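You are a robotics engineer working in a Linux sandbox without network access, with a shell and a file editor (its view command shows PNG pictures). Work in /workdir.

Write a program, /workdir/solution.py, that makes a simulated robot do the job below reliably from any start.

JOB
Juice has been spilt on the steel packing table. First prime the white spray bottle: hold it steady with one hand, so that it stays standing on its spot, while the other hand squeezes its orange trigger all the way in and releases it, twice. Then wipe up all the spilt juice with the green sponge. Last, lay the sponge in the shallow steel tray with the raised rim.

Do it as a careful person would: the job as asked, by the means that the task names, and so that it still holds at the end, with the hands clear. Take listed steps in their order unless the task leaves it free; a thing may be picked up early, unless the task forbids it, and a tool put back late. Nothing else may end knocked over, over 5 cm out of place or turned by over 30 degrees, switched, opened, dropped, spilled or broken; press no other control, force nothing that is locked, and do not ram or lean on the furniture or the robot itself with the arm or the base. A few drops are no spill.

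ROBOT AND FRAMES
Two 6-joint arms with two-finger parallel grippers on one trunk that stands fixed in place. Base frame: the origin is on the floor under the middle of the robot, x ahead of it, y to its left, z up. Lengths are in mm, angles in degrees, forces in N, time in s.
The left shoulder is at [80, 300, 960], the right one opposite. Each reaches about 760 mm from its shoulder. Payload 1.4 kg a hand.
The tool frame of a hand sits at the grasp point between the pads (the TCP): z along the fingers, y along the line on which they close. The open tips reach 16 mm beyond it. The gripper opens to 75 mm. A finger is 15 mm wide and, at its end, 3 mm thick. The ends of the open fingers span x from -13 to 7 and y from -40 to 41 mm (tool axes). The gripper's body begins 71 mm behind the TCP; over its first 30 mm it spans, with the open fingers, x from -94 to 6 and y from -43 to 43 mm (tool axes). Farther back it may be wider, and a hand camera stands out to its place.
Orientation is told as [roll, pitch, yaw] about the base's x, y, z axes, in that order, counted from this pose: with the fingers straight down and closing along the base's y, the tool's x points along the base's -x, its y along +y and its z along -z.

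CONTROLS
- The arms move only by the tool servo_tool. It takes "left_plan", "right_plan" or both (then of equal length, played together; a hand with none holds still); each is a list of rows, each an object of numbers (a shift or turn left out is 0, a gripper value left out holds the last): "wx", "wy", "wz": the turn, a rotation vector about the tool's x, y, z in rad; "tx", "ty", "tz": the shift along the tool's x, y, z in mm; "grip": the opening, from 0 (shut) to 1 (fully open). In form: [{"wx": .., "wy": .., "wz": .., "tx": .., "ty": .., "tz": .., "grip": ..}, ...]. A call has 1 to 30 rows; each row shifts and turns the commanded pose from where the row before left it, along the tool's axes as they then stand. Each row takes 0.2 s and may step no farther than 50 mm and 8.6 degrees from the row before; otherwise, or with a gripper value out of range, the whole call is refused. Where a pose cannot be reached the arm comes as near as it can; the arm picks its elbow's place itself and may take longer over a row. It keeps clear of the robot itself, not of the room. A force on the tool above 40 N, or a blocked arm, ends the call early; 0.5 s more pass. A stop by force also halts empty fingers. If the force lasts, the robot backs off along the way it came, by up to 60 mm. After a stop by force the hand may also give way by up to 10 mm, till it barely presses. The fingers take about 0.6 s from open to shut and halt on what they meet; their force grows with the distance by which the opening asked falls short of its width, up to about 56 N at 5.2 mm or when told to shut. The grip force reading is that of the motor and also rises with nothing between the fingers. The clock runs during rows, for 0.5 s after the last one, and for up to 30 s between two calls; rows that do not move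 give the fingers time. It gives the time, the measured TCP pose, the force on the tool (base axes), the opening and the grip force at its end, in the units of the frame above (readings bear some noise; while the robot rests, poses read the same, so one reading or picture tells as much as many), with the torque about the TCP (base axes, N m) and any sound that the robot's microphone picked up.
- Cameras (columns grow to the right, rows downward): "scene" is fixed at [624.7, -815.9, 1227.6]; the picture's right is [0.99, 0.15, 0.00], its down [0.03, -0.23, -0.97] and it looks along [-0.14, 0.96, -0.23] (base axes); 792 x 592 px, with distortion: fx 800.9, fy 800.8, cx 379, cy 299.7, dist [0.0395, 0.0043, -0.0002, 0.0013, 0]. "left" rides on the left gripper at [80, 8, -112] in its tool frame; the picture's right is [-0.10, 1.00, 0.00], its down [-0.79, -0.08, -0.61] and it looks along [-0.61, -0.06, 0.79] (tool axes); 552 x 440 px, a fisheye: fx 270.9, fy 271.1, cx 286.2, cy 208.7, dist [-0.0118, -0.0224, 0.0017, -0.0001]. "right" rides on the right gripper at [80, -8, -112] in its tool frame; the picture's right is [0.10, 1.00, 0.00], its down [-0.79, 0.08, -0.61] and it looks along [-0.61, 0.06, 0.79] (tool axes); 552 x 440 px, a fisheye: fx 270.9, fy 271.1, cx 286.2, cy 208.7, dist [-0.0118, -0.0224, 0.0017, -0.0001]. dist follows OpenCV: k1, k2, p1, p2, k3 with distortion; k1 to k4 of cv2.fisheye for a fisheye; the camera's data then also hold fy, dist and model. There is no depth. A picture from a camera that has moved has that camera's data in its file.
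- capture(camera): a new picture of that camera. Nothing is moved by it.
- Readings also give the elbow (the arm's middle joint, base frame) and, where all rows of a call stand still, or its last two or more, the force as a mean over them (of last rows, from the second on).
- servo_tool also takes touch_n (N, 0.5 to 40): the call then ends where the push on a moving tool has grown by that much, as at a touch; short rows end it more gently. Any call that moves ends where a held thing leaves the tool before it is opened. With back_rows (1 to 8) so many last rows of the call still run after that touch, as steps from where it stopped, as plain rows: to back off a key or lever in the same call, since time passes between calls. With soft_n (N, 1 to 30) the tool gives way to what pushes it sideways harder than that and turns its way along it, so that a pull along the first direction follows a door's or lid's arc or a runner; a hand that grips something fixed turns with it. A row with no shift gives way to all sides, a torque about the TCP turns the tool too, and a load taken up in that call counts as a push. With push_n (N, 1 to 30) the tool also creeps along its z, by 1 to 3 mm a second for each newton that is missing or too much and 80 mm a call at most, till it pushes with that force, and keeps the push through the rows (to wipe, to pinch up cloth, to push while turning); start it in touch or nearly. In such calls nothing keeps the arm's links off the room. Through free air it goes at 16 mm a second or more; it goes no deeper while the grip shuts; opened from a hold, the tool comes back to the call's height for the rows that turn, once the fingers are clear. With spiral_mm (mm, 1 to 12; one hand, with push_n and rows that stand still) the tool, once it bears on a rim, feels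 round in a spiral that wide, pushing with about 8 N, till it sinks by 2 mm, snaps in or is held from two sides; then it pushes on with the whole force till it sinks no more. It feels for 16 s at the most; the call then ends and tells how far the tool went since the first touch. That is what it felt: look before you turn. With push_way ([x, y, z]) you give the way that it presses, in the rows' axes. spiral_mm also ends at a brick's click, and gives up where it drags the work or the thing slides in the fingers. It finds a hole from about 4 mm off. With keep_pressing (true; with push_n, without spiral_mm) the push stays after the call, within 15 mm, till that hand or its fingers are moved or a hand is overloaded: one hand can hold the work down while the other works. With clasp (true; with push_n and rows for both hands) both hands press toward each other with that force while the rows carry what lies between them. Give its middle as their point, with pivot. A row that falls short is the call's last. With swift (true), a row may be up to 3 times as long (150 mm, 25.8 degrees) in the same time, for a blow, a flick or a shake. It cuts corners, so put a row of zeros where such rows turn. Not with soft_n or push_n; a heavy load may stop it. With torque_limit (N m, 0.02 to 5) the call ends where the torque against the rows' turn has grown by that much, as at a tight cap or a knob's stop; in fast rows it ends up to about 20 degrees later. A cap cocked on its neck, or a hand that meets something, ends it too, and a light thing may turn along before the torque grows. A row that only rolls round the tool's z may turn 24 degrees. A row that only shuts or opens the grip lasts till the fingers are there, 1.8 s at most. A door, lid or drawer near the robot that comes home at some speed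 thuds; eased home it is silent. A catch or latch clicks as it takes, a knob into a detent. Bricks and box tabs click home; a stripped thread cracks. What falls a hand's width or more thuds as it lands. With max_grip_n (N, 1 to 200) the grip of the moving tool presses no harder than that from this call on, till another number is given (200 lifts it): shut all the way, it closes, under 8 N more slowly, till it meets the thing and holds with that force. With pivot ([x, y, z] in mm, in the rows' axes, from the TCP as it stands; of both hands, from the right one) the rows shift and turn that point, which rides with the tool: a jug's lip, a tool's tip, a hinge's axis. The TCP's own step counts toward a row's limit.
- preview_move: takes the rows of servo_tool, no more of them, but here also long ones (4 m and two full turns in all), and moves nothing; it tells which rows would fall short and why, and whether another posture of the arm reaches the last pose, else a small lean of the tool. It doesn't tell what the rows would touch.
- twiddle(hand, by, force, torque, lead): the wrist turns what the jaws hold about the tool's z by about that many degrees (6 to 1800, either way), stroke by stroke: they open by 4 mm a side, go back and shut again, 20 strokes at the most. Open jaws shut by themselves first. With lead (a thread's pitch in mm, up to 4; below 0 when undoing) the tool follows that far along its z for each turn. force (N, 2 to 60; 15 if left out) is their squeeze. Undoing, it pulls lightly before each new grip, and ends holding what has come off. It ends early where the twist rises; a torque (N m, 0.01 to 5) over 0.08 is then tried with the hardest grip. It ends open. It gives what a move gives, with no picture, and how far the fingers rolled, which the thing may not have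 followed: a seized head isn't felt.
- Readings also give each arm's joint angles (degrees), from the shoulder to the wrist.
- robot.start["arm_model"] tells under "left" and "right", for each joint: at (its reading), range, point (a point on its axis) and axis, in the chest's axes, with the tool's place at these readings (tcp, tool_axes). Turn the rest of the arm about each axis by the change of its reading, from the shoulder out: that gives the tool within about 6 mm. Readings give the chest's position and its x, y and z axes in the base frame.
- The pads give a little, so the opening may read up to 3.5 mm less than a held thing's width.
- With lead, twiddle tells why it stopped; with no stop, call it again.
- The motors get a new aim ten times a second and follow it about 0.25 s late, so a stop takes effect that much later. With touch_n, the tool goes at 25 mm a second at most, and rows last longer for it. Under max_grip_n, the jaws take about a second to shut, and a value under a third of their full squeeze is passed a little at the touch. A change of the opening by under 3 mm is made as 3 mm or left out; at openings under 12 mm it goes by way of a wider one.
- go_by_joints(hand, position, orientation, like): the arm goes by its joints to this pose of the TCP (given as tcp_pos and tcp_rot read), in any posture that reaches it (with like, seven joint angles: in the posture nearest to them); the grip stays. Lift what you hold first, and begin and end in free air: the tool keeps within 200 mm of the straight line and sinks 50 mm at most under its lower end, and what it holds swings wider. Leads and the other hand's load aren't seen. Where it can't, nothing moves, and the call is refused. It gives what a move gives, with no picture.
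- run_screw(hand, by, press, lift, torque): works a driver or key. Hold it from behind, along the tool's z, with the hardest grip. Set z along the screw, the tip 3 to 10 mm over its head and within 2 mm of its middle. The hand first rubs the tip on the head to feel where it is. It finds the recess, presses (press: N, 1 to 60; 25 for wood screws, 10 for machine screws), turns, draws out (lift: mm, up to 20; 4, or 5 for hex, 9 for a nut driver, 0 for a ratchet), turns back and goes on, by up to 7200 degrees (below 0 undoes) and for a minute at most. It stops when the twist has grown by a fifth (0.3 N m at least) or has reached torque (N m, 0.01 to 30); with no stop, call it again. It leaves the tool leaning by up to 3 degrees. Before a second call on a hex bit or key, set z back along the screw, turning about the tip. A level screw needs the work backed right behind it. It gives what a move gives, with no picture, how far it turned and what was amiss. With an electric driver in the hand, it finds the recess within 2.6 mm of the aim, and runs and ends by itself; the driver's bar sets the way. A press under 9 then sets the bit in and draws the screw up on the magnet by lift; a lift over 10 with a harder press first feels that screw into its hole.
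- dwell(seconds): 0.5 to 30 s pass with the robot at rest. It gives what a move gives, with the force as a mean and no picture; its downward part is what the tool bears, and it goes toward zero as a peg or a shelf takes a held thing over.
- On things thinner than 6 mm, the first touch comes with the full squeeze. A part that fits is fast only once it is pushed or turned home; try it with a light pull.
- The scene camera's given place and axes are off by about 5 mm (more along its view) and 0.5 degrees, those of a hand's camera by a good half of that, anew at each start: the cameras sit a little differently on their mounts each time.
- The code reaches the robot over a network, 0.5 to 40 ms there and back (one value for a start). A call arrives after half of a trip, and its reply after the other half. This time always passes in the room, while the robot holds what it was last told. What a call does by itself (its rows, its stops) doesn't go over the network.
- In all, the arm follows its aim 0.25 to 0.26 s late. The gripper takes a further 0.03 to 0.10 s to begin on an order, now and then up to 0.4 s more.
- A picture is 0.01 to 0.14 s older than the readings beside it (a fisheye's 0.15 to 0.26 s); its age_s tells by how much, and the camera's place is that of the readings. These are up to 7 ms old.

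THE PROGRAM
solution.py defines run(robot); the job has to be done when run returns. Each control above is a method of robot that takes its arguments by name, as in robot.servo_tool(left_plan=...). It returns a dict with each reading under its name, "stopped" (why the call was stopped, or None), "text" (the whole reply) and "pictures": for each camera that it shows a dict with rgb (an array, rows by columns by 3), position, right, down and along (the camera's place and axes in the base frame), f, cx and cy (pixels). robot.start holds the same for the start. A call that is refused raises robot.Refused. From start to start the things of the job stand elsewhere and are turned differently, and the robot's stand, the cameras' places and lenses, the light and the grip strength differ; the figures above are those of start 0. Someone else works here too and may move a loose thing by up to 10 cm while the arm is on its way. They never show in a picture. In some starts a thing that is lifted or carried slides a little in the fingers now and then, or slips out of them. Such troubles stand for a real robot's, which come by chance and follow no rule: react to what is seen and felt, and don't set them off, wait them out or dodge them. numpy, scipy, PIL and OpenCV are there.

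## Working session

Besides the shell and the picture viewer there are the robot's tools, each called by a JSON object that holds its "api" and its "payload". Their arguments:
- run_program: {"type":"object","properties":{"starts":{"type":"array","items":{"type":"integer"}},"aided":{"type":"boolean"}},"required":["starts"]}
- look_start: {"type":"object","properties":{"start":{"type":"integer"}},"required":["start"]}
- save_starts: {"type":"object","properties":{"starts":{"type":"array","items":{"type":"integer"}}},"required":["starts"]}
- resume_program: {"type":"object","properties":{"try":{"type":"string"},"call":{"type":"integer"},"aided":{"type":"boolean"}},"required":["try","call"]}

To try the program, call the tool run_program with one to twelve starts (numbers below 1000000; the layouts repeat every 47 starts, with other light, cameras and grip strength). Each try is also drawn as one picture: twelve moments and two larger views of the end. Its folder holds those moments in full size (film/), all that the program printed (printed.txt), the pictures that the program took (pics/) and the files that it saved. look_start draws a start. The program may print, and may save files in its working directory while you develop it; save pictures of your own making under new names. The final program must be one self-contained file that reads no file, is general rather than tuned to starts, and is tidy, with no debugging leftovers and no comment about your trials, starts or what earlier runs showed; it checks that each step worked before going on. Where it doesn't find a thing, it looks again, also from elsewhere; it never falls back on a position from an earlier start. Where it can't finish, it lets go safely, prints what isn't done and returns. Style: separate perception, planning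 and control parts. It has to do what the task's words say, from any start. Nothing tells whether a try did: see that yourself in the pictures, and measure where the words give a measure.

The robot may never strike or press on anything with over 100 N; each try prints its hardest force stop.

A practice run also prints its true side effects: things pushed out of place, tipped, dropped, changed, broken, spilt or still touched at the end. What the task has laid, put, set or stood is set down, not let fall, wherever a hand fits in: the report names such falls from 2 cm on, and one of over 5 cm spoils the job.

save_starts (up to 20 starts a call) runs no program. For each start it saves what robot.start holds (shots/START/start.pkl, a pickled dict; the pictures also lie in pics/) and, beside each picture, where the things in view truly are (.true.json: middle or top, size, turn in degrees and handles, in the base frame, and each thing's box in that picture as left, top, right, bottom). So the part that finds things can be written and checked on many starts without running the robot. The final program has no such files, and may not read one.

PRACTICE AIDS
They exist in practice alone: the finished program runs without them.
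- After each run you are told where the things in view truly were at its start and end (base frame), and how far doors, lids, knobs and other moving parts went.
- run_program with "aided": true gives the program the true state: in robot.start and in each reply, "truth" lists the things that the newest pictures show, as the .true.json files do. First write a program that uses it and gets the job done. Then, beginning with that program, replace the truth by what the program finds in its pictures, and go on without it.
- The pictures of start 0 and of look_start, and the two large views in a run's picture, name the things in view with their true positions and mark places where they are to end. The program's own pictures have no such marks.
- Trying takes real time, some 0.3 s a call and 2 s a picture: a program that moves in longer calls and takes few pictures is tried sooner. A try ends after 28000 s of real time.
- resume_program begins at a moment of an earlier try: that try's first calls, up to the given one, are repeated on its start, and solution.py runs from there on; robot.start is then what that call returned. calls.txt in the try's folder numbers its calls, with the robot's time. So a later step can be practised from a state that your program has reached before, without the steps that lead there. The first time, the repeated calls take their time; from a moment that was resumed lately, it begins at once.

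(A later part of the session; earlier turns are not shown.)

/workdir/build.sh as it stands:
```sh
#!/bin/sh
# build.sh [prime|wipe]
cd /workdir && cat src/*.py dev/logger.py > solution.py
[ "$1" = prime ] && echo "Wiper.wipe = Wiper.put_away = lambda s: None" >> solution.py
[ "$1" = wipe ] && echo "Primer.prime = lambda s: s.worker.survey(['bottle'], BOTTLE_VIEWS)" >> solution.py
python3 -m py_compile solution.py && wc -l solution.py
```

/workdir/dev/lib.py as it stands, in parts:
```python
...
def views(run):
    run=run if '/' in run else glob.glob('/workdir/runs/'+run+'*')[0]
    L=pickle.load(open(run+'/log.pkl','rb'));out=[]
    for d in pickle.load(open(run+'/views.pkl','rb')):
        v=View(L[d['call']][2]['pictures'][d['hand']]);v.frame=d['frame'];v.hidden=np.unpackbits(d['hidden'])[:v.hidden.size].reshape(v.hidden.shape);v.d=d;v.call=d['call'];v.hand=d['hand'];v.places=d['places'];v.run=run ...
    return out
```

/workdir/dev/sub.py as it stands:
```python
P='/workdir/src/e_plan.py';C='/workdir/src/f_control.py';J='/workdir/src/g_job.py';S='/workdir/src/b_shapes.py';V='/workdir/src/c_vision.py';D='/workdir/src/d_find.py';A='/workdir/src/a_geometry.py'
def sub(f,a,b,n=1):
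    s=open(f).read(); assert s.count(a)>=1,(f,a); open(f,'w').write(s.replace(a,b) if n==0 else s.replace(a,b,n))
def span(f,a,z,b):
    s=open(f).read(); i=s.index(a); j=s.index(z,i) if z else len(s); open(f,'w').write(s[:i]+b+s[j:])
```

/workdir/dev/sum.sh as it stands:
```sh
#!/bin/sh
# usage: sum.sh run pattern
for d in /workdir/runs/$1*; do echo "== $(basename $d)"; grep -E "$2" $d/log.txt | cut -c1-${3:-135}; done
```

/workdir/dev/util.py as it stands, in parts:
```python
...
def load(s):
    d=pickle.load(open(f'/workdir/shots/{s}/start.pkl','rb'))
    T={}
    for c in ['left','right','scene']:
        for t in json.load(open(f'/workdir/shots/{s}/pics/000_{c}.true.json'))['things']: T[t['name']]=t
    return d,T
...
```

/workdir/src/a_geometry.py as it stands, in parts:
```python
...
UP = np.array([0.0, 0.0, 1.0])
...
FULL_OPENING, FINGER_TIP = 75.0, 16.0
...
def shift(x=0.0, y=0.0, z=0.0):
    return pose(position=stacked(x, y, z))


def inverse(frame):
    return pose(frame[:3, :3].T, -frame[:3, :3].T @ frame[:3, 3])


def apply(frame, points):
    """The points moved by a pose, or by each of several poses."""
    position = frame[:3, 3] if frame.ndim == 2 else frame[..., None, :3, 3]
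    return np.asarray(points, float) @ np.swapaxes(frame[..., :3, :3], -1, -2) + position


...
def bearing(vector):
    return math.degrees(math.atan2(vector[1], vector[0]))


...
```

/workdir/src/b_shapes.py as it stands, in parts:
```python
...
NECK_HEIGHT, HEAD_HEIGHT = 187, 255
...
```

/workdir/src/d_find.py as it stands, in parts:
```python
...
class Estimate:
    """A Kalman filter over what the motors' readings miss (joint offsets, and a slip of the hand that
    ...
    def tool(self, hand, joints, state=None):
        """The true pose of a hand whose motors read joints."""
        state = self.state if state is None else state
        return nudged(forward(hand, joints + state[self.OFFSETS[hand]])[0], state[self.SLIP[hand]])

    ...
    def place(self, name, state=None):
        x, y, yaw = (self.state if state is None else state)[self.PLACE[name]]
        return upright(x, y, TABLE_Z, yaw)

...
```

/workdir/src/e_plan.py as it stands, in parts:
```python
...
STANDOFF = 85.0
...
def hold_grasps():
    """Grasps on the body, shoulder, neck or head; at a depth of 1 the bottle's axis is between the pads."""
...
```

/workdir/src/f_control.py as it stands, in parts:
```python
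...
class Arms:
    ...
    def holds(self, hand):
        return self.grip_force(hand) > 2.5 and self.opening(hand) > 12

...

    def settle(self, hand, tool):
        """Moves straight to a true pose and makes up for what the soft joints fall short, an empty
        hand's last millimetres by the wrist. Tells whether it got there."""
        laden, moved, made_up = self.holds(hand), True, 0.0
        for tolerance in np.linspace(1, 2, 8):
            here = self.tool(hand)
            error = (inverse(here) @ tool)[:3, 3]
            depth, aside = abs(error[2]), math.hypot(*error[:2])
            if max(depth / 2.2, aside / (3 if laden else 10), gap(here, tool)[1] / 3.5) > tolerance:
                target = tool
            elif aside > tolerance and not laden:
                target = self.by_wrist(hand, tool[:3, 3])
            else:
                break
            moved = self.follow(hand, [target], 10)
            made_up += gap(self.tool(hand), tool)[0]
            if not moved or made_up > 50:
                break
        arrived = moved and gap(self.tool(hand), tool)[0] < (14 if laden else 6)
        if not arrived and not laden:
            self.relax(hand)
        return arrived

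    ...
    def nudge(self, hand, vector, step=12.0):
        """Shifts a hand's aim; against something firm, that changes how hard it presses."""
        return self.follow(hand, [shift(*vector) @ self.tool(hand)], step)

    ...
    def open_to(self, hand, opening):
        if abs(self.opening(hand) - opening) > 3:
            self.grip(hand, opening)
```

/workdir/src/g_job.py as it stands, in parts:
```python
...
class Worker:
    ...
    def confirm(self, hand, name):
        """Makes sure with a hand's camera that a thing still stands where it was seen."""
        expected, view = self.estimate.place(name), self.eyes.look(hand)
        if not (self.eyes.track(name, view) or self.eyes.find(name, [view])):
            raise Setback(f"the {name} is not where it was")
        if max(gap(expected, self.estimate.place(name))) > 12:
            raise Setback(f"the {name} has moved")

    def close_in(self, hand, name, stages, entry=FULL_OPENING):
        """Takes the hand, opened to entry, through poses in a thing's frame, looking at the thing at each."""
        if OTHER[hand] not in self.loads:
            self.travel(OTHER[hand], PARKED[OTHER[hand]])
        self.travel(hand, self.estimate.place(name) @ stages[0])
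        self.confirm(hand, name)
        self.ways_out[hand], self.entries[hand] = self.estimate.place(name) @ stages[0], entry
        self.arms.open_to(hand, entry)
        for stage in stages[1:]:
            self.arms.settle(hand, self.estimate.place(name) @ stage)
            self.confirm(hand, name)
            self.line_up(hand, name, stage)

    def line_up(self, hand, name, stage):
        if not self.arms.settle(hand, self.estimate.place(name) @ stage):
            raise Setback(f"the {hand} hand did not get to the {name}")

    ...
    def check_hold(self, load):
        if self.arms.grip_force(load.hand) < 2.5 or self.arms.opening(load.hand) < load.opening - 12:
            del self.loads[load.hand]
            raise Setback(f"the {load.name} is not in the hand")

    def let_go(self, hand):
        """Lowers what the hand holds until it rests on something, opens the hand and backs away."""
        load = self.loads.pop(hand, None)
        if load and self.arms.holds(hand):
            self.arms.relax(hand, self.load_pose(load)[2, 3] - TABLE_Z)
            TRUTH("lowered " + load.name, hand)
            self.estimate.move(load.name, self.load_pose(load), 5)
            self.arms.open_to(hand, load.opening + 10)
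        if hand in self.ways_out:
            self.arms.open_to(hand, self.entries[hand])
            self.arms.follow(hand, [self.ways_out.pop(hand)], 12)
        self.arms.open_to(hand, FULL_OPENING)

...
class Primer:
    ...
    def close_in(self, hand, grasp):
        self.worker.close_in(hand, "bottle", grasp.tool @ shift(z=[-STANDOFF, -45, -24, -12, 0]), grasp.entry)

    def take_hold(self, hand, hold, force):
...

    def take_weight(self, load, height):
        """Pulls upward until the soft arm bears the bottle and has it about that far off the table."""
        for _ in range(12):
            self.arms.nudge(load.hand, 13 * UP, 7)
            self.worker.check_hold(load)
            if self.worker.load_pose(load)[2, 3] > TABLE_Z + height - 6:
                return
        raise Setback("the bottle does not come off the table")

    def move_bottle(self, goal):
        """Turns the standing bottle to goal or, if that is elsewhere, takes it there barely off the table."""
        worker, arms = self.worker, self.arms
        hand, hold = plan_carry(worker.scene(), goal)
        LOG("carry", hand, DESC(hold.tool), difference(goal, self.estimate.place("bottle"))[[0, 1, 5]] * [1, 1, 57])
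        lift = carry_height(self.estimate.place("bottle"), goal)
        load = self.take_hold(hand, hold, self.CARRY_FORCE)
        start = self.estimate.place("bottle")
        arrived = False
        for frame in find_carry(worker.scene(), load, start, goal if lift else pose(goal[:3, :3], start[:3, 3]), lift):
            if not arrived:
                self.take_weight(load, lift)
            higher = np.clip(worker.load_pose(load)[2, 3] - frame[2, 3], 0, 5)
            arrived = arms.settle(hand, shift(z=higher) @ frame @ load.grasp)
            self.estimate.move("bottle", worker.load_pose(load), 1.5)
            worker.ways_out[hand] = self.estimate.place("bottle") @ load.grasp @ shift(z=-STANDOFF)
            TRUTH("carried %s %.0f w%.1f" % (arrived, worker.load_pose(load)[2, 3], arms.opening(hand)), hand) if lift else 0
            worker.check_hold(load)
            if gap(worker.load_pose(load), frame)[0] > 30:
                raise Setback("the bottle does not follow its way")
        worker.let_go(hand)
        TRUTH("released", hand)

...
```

```bash
cd /workdir/dev && export OMP_NUM_THREADS=1 OPENBLAS_NUM_THREADS=1 && cat > t23.py <<'E'
from lib import *
V=views('/workdir/runs/'+sys.argv[1])
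for v in V:
    if int(sys.argv[2])<=v.call<=int(sys.argv[3]):
        b=v.places['bottle'];print(v.call,v.hand,'bottle',b[:2,3],round(bearing(b[:3,0])),'tcp',apply(inverse(b),v.d['tools'][v.hand][:3,3]),'off',np.degrees(v.d['state'][Estimate.OFFSETS[v.hand]]),'slip',v.d['state'][Estimate.SLIP[v.hand]][:3])
g=hold_grasps()
for T,w,c in zip(g.tool,g.width,g.cost):
    if abs(bearing(T[:3,2])+10)<1 and abs(T[2,2])<.01 and 100<T[2,3]<160: print(T[:3,3],round(w,1),round(c,1))
E
python3 t23.py 020_start308 60 300 | cut -c1-170
```

```text
61 left bottle [720.6 139.9] 45 tcp [-198.7  318.3  249.2] off [ 1.1  2.6 -1.4  4.2  1.6 -2.4] slip [ 0.7 -0.4  0.9]
62 right bottle [720.7 139.7] 45 tcp [-437.9  102.7  249.6] off [ 0.5 -2.2  2.3 -1.7  1.   1.4] slip [-3.3  2.2  1.1]
65 right bottle [720.3 138.9] 47 tcp [-118.5   14.2  119.4] off [ 0.3 -2.3  2.2 -1.4  0.7  1.1] slip [-0.7  0.3  0.2]
68 right bottle [723.5 139.9] 47 tcp [-77.9   9.6 121.1] off [ 0.5 -1.5  2.1 -2.   0.9  1.2] slip [-2.3  0.1 -3. ]
73 right bottle [724.4 140.3] 47 tcp [-58.4   7.3 121.2] off [ 0.3 -1.4  2.1 -2.   0.8  1.1] slip [-1.9 -1.4 -3. ]
80 right bottle [725.1 140.5] 47 tcp [-46.3   5.9 120.5] off [ 0.3 -1.2  2.1 -2.1  0.8  1.1] slip [-2.  -1.8 -3.5]
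89 right bottle [725.6 140.8] 47 tcp [-39.7   3.5 112.1] off [ 0.3 -1.2  2.  -2.1  0.7  1.1] slip [-2.3 -2.1 -3.3]
102 left bottle [726.1 141.1] 47 tcp [-193.6  321.8  249.8] off [ 0.9  2.5 -0.9  3.8  1.6 -2.4] slip [ 1.1  2.9 -5. ]
103 right bottle [726.3 140.9] 47 tcp [-436.   116.3  259.9] off [ 0.3 -1.1  2.  -2.2  0.9  1.1] slip [-0.4 -0.2 -0.4]
106 left bottle [727.  140.1] 47 tcp [-20.2  83.7 177.5] off [ 0.9  2.6 -1.   3.9  1.4 -2.5] slip [ 0.2  0.3 -0.8]
111 left bottle [724.  140.7] 47 tcp [ -9.4  44.2 174.6] off [ 0.9  2.6 -1.5  4.4  1.5 -2.4] slip [ 6.2 -1.1  2.8]
117 left bottle [723.2 140.8] 47 tcp [ -5.3  25.9 180.4] off [ 0.9  2.5 -1.5  4.5  1.5 -2.5] slip [8.3 0.3 3.3]
120 left bottle [722.9 141. ] 47 tcp [ -3.4  14.1 182.8] off [ 0.9  2.5 -1.5  4.5  1.5 -2.5] slip [ 8.5 -0.3  4.4]
122 left bottle [722.7 141. ] 47 tcp [ -0.3   3.2 184.7] off [ 0.9  2.5 -1.5  4.6  1.5 -2.5] slip [8.5 0.1 4. ]
125 left bottle [722.6 141.1] 47 tcp [  0.2   1.8 183.2] off [ 0.9  2.5 -1.5  4.6  1.5 -2.5] slip [ 9.2 -0.3  4.3]
141 left bottle [722.  139.6] 46 tcp [-197.7  324.6  270.8] off [ 0.9  2.5 -1.5  4.5  1.5 -2.5] slip [ 1.1 -0.   0.6]
142 right bottle [722.  139.6] 46 tcp [-437.8  110.   249.3] off [ 0.5 -1.3  2.  -2.   1.   1.1] slip [-3.9  2.   2.4]
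145 left bottle [660.7 185.4] 114 tcp [-14.7  85.8 190.5] off [ 0.9  2.1 -0.8  4.2  1.5 -2.5] slip [ 0.2  0.5 -1.2]
149 left bottle [656.9 185. ] 114 tcp [ -8.4  46.1 187.2] off [ 0.7  2.  -0.9  4.4  1.3 -2.5] slip [4.7 1.2 2.2]
153 left bottle [656.4 185. ] 114 tcp [ -3.6  26.  187.5] off [ 0.8  2.  -0.9  4.5  1.3 -2.5] slip [ 5.6 -0.2  2.9]
157 left bottle [656.4 185. ] 113 tcp [ -2.4  14.9 187.1] off [ 0.8  2.  -0.9  4.5  1.3 -2.5] slip [ 5.4 -0.4  3.1]
160 left bottle [656.4 185. ] 113 tcp [ -0.7   2.1 187.1] off [ 0.8  1.9 -0.9  4.5  1.3 -2.5] slip [ 5.  -0.1  3.3]
165 left bottle [656.3 185.1] 113 tcp [ -0.6   1.8 188.3] off [ 0.8  1.9 -0.9  4.5  1.4 -2.5] slip [ 5.1 -0.8  3.5]
192 left bottle [721.1 141.4] 45 tcp [-203.8  313.   253.1] off [ 0.8  1.9 -0.9  4.4  1.4 -2.5] slip [ 0.8 -0.1  0.5]
193 right bottle [721.1 141.4] 45 tcp [-440.7   95.6  249.6] off [ 0.7 -1.5  2.1 -1.9  1.1  1.2] slip [-6.3  2.3  3.2]
196 right bottle [726.9 132.8] 47 tcp [-116.9   12.7  121.4] off [ 0.6 -1.5  2.1 -1.8  1.   1.1] slip [-1.3  0.4  0.6]
200 right bottle [728.9 133.3] 47 tcp [-77.6   9.5 120.7] off [ 0.7 -1.4  2.1 -1.9  1.1  1.1] slip [-2.9  0.6 -1.5]
205 right bottle [729.4 133.7] 47 tcp [-58.    8.2 121.3] off [ 0.6 -1.4  2.2 -2.   1.   1.1] slip [-1.7 -1.9 -2.3]
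207 right bottle [730. 134.] 47 tcp [-46.7   4.7 120.1] off [ 0.6 -1.3  2.2 -2.   1.   1.1] slip [-1.8 -2.6 -2.9]
218 right bottle [730.5 134.3] 47 tcp [-41.2   4.2 112.8] off [ 0.6 -1.3  2.1 -2.   1.   1.1] slip [-2.5 -2.8 -3.7]
229 left bottle [731.  134.5] 47 tcp [-193.4  328.9  249.8] off [ 0.7  1.9 -0.7  4.3  1.3 -2.5] slip [ 0.8  3.2 -5. ]
230 right bottle [731.1 134.4] 47 tcp [-436.3  121.2  260.7] off [ 0.6 -1.2  2.1 -2.1  1.1  1.1] slip [-0.5 -0.1 -0.5]
233 left bottle [732.5 133.6] 47 tcp [-18.3  85.8 176.6] off [ 0.7  1.9 -0.7  4.3  1.3 -2.5] slip [-0.1  0.4 -0.8]
237 left bottle [730.1 133.8] 47 tcp [ -7.7  45.6 175.1] off [ 0.8  1.9 -1.   4.6  1.4 -2.5] slip [ 6.6 -1.9  2.1]
240 left bottle [729.5 133.8] 47 tcp [ -6.2  26.2 179.5] off [ 0.7  1.9 -1.   4.7  1.3 -2.5] slip [ 8.9 -0.1  2.5]
245 left bottle [729.2 133.9] 47 tcp [ -2.9  13.2 181.8] off [ 0.7  1.9 -1.   4.7  1.3 -2.5] slip [ 9.3 -0.2  2.7]
250 left bottle [729.2 133.9] 47 tcp [ -1.    2.  185.1] off [ 0.7  1.9 -1.   4.7  1.3 -2.5] slip [ 9.  -0.4  1.9]
253 left bottle [729. 134.] 47 tcp [ -0.2   0.7 185.7] off [ 0.7  1.9 -1.   4.7  1.3 -2.5] slip [10.3 -0.7  2.4]
276 left bottle [717.  145.6] 45 tcp [-208.1  308.8  251.1] off [ 0.7  1.9 -1.   4.6  1.4 -2.5] slip [ 1.2 -0.1  0.3]
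277 right bottle [717.  145.6] 45 tcp [-441.3   89.1  249.7] off [ 0.7 -1.2  2.  -2.   1.1  1.1] slip [-3.2  2.3  2.7]
280 right bottle [717.2 141.1] 47 tcp [-118.7   15.5  121.2] off [ 0.7 -1.3  2.  -2.   1.1  1.1] slip [-0.8  0.4  0.5]
284 right bottle [717.3 140.9] 48 tcp [-78.4  10.1 119.7] off [ 0.8 -1.3  2.  -1.9  1.1  1.1] slip [-1.4  1.8  1.7]
288 right bottle [717.2 140.8] 48 tcp [-59.8   6.4 119.9] off [ 0.8 -1.3  2.  -1.9  1.1  1.1] slip [-0.7  1.5 -0.1]
291 right bottle [717.1 140.9] 49 tcp [-48.1   5.4 118.9] off [ 0.7 -1.3  2.  -1.9  1.1  1.1] slip [ 0.4 -0.6  1.1]
295 right bottle [717.7 141.2] 48 tcp [-34.4   3.6 119.3] off [ 0.7 -1.3  2.  -2.   1.1  1.1] slip [-0.3 -1.8 -0.9]
299 right bottle [718.5 141.7] 48 tcp [-36.3   2.7 116.9] off [ 0.7 -1.2  1.9 -1.9  1.1  1. ] slip [-2.1 -3.7 -2.9]
[-38.8   2.8 105. ] 53.2 2.0
[-28.2   2.7 105. ] 57.6 1.7
[-35.3   3.1 120. ] 49.3 2.2
[-25.8   2.5 120. ] 52.3 1.7
[-29.9   2.5 135. ] 41.7 1.5
[-21.9   2.4 135. ] 44.5 2.6
[-24.3   2.8 150. ] 40.0 2.1
[-17.9   2.3 150. ] 41.7 1.5
[ -9.9   1.6 150. ] 43.0 5.3
```

```bash
cd /workdir/dev && python3 - <<'E'
from sub import *
sub(C,'''    def settle(self, hand, tool):
        """Moves straight to a true pose and makes up for what the soft joints fall short, an empty
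        hand's last millimetres by the wrist. Tells whether it got there."""''','''    def settle(self, hand, tool, leeway=6.0):
        """Moves straight to a true pose and makes up for what the soft joints fall short, an empty
        hand's last millimetres by the wrist. Tells whether it got there, within leeway or, laden, 14 mm."""''')
sub(C,"(14 if laden else 6)","(14 if laden else leeway)")
sub(J,"    def close_in(self, hand, name, stages, entry=FULL_OPENING):","    def close_in(self, hand, name, stages, entry=FULL_OPENING, leeway=6.0):")
sub(J,"            self.arms.settle(hand, self.estimate.place(name) @ stage)\n            self.confirm(hand, name)\n            self.line_up(hand, name, stage)",
      "            self.arms.settle(hand, self.estimate.place(name) @ stage, leeway)\n            self.confirm(hand, name)\n            self.line_up(hand, name, stage, leeway)")
sub(J,'''    def line_up(self, hand, name, stage):
        if not self.arms.settle(hand, self.estimate.place(name) @ stage):''','''    def line_up(self, hand, name, stage, leeway=6.0):
        if not self.arms.settle(hand, self.estimate.place(name) @ stage, leeway):''')
sub(J,'''        self.worker.close_in(hand, "bottle", grasp.tool @ shift(z=[-STANDOFF, -45, -24, -12, 0]), grasp.entry)
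''','''        stages = grasp.tool @ shift(z=[-STANDOFF, -45, -24, -12, 0])
        on_body = grasp.tool[2, 3] < NECK_HEIGHT - 30
        self.worker.close_in(hand, "bottle", stages, grasp.entry, 11.0 if on_body else 6.0)
''')
sub(J,'''    def take_weight(self, load, height):''','''    def check_carry(self, load):
        """A hand that has lost the bottle springs up; it has to come down again to get free of it."""
        try:
            self.worker.check_hold(load)
        except Setback:
            self.arms.open_to(load.hand, self.worker.entries[load.hand])
            self.arms.settle(load.hand, self.worker.ways_out[load.hand] @ shift(z=STANDOFF))
            raise

    def take_weight(self, load, height):''')
sub(J,"            self.arms.nudge(load.hand, 13 * UP, 7)\n            self.worker.check_hold(load)","            self.arms.nudge(load.hand, 13 * UP, 7)\n            self.check_carry(load)")
sub(J,"if lift else 0\n            worker.check_hold(load)","if lift else 0\n            self.check_carry(load)")
E
cd .. && ./build.sh; cat dev/cum.py; python3 - <<'E'
import pickle
L=pickle.load(open('/workdir/runs/020_start308/log.pkl','rb'))
for i in (127,128,135): print(L[i][2]['text'][:500],'\n--')
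E
```

```text
1984 solution.py
from lib import *
def go(name,h,a,b):
    run=glob.glob('/workdir/runs/'+name+'*')[0];L=pickle.load(open(run+'/log.pkl','rb'));h={'l':'left','r':'right'}[h];last=L[0][2];C=None;o=[]
    for i,(n,k,r) in enumerate(L):
        if n=='servo_tool' and a<=i<=b and h+'_plan' in k:
            if C is None: C=rd(last,h);A=C.copy()
            for w in k.get(h+'_plan',[]): C=C@pose(turn([w['wx'],w['wy'],w['wz']]),(w['tx'],w['ty'],w['tz']))
            e=err(C,rd(r,h))
            o.append('%d:z%+.0f s(%d,%d,%d;%d)F%d%s'%(i,rd(r,h)[2,3]-A[2,3],*e[:3].round(),round(e[5]),r[h+'_ft_force'][2],'STOP' if r['stopped'] else 'R' if 'out of reach' in r['text'] else ''))
        if 'time_s' in r:last=r
    print(name,' '.join(o))
A=sys.argv[1:]
for i in range(0,len(A),4):go(A[i],A[i+1],int(A[i+2]),int(A[i+3]))
time_s: 181.8
left_tcp_pos: [705.5, 147.7, 1116.2]
left_tcp_rot: [-178.9, -75.9, 144.5]
left_ft_force: [-2.1, 0.4, -4.6]
left_wrist_torque: [0.09, -0.24, 0.0]
left_width: 30.2
left_finger_force: 32.6
left_joint angles: [6.2, 40.4, 0.0, 77.9, -44.2, 62.8, 7.7]
left_elbow: [250.0, 279.2, 1161.0]
right_tcp_pos: [328.8, -340.6, 1147.0]
right_tcp_rot: [0.2, -29.7, 1.1]
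right_ft_force: [-2.0, 1.6, -4.6]
right_wrist_torque: [0.01, -0.02, -0.04]
right_width: 75.1
right_finger_force: 0.0
right_joint angl 
--
time_s: 182.9
left_tcp_pos: [706.6, 147.3, 1117.2]
left_tcp_rot: [-176.6, -77.4, 142.4]
left_ft_force: [0.2, 0.4, -5.5]
left_wrist_torque: [0.16, -0.18, 0.01]
left_width: 30.2
left_finger_force: 32.5
left_joint angles: [6.3, 40.1, 0.0, 76.4, -40.7, 62.8, 7.3]
left_elbow: [249.1, 278.9, 1162.0]
right_tcp_pos: [328.8, -340.6, 1147.0]
right_tcp_rot: [0.2, -29.7, 1.1]
right_ft_force: [-2.4, 2.2, -3.7]
right_wrist_torque: [-0.01, -0.02, -0.08]
right_width: 75.1
right_finger_force: 0.0
right_joint ang 
--
time_s: 191.6
left_tcp_pos: [701.8, 146.7, 1127.0]
left_tcp_rot: [179.1, -73.3, 146.3]
left_ft_force: [-0.8, 0.4, -8.2]
left_wrist_torque: [-0.04, 0.04, 0.01]
left_width: 31.9
left_finger_force: 0.1
left_joint angles: [6.4, 39.9, 0.0, 78.7, -47.4, 63.0, 8.5]
left_elbow: [248.0, 278.9, 1162.0]
right_tcp_pos: [328.8, -340.6, 1147.0]
right_tcp_rot: [0.2, -29.7, 1.1]
right_ft_force: [-1.7, 2.5, -3.5]
right_wrist_torque: [0.0, -0.05, -0.07]
right_width: 75.1
right_finger_force: 0.1
right_joint angles 
--
```

```bash
cd /workdir/dev && export OMP_NUM_THREADS=1 OPENBLAS_NUM_THREADS=1 && python3 cum.py 020_start308 l 124 138 020_start308 l 164 188 020_start308 l 373 398; ./sum.sh 020_start304 "hold|carry"
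```

```text
020_start308 124:z-1 s(0,0,1;0)F0 126:z+2 s(-7,1,27;0)F-2 127:z+3 s(-9,1,39;0)F-4 128:z+4 s(-11,1,51;0)F-5 129:z+6 s(-13,0,62;0)F-5 130:z+7 s(-16,0,74;0)F-6 131:z+8 s(-18,1,86;0)F-8 132:z+9 s(-19,1,97;0)F-8 133:z+6 s(-20,3,85;0)F-3 134:z+6 s(-22,6,94;1)F-4 135:z+14 s(-30,6,111;1)F-8 136:z+26 s(-28,5,99;0)F-8 137:z+18 s(-17,3,50;0)F-5 138:z+31 s(-12,6,37;1)F-3
020_start308 164:z+0 s(0,-1,0;0)F0 166:z+2 s(-3,1,22;0)F-4 167:z+3 s(-4,2,34;0)F-6 168:z+5 s(-4,2,45;0)F-7 169:z+6 s(-4,3,57;0)F-8 170:z+11 s(-4,2,65;0)F-9 171:z+10 s(-10,2,68;0)F-4 172:z+10 s(-12,3,76;-1)F-5 173:z+10 s(-14,2,81;-1)F-7 174:z+14 s(-15,6,86;0)F-7 175:z+16 s(-15,6,92;0)F-7 176:z+16 s(-16,6,101;-1)F-6 177:z+18 s(-16,5,105;0)F-7 178:z+20 s(-19,7,110;0)F-6 179:z+20 s(-21,5,115;0)F-7 180:z+25 s(-14,3,109;0)F-7 181:z+25 s(-13,2,108;-1)F-10 182:z+22 s(-14,2,110;0)F-8 183:z+26 s(-15,1,106;-1)F-9 184:z+29 s(-15,1,100;-1)F-10 185:z+9 s(2,2,-13;1)F1 186:z+9 s(2,1,-12;0)F0 187:z+5 s(1,1,-8;0)F0 188:z+5 s(-6,0,10;-1)F1
020_start308 373:z+0 s(0,0,0;0)F0 375:z+3 s(-3,0,23;0)F-4 376:z+4 s(-4,0,38;0)F-5 377:z+10 s(-4,1,44;0)F-5 378:z+11 s(-5,0,55;-1)F-7 379:z+11 s(-8,3,57;0)F-1 380:z+11 s(-9,4,63;1)F-2 381:z+12 s(-10,8,69;2)F-2 382:z+12 s(-12,6,77;1)F-6 383:z+12 s(-13,8,84;1)F-7 384:z+14 s(-14,6,86;1)F-5 385:z+14 s(-16,5,94;1)F-8 386:z+14 s(-17,6,101;1)F-7 387:z+14 s(-12,3,95;1)F-8 388:z+14 s(-13,1,97;0)F-9 389:z+15 s(-17,2,108;0)F-9 390:z+16 s(-22,0,116;-1)F-8 391:z+15 s(-16,3,110;0)F-9 392:z+16 s(-17,4,110;0)F-10 393:z+15 s(-17,4,114;0)F-10 394:z+19 s(-20,4,117;0)F-10 395:z+8 s(1,1,-12;0)F2 396:z+3 s(0,1,-7;0)F0 397:z+3 s(0,0,-7;0)F0 398:z-0 s(-6,1,11;0)F0
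== 020_start304
10 20s carry left az-10 dip-24 r0 z251 [-140.   -48.    14.9]
36 58s hold 24.8 24.0 31.8
105 153s hold 41.69 45.6 15.4
158 223s carry left az-10 dip-24 r0 z251 [145.5  37.4 -15.5]
178 255s hold 24.8 24.0 31.3
```

```bash
cd /workdir/dev && python3 - <<'E'
from sub import *
span(J,"    def check_carry(self, load):","    def take_weight","")
sub(J,"            self.arms.nudge(load.hand, 13 * UP, 7)\n            self.check_carry(load)","            self.arms.nudge(load.hand, 13 * UP, 7)\n            self.worker.check_hold(load)")
sub(J,"self.check_carry(load)","worker.check_hold(load)")
sub(J,"            del self.loads[load.hand]\n","")
sub(J,'''opens the hand and backs away."""
        load = self.loads.pop(hand, None)
        if load and self.arms.holds(hand):''','''opens the hand and backs away.
        A bottle that has slipped may still hang on the fingers by its head."""
        load = self.loads.pop(hand, None)
        if load and (self.arms.holds(hand) or load.name == "bottle"):''')
E
cd .. && ./build.sh
```

```text
1975 solution.py
```

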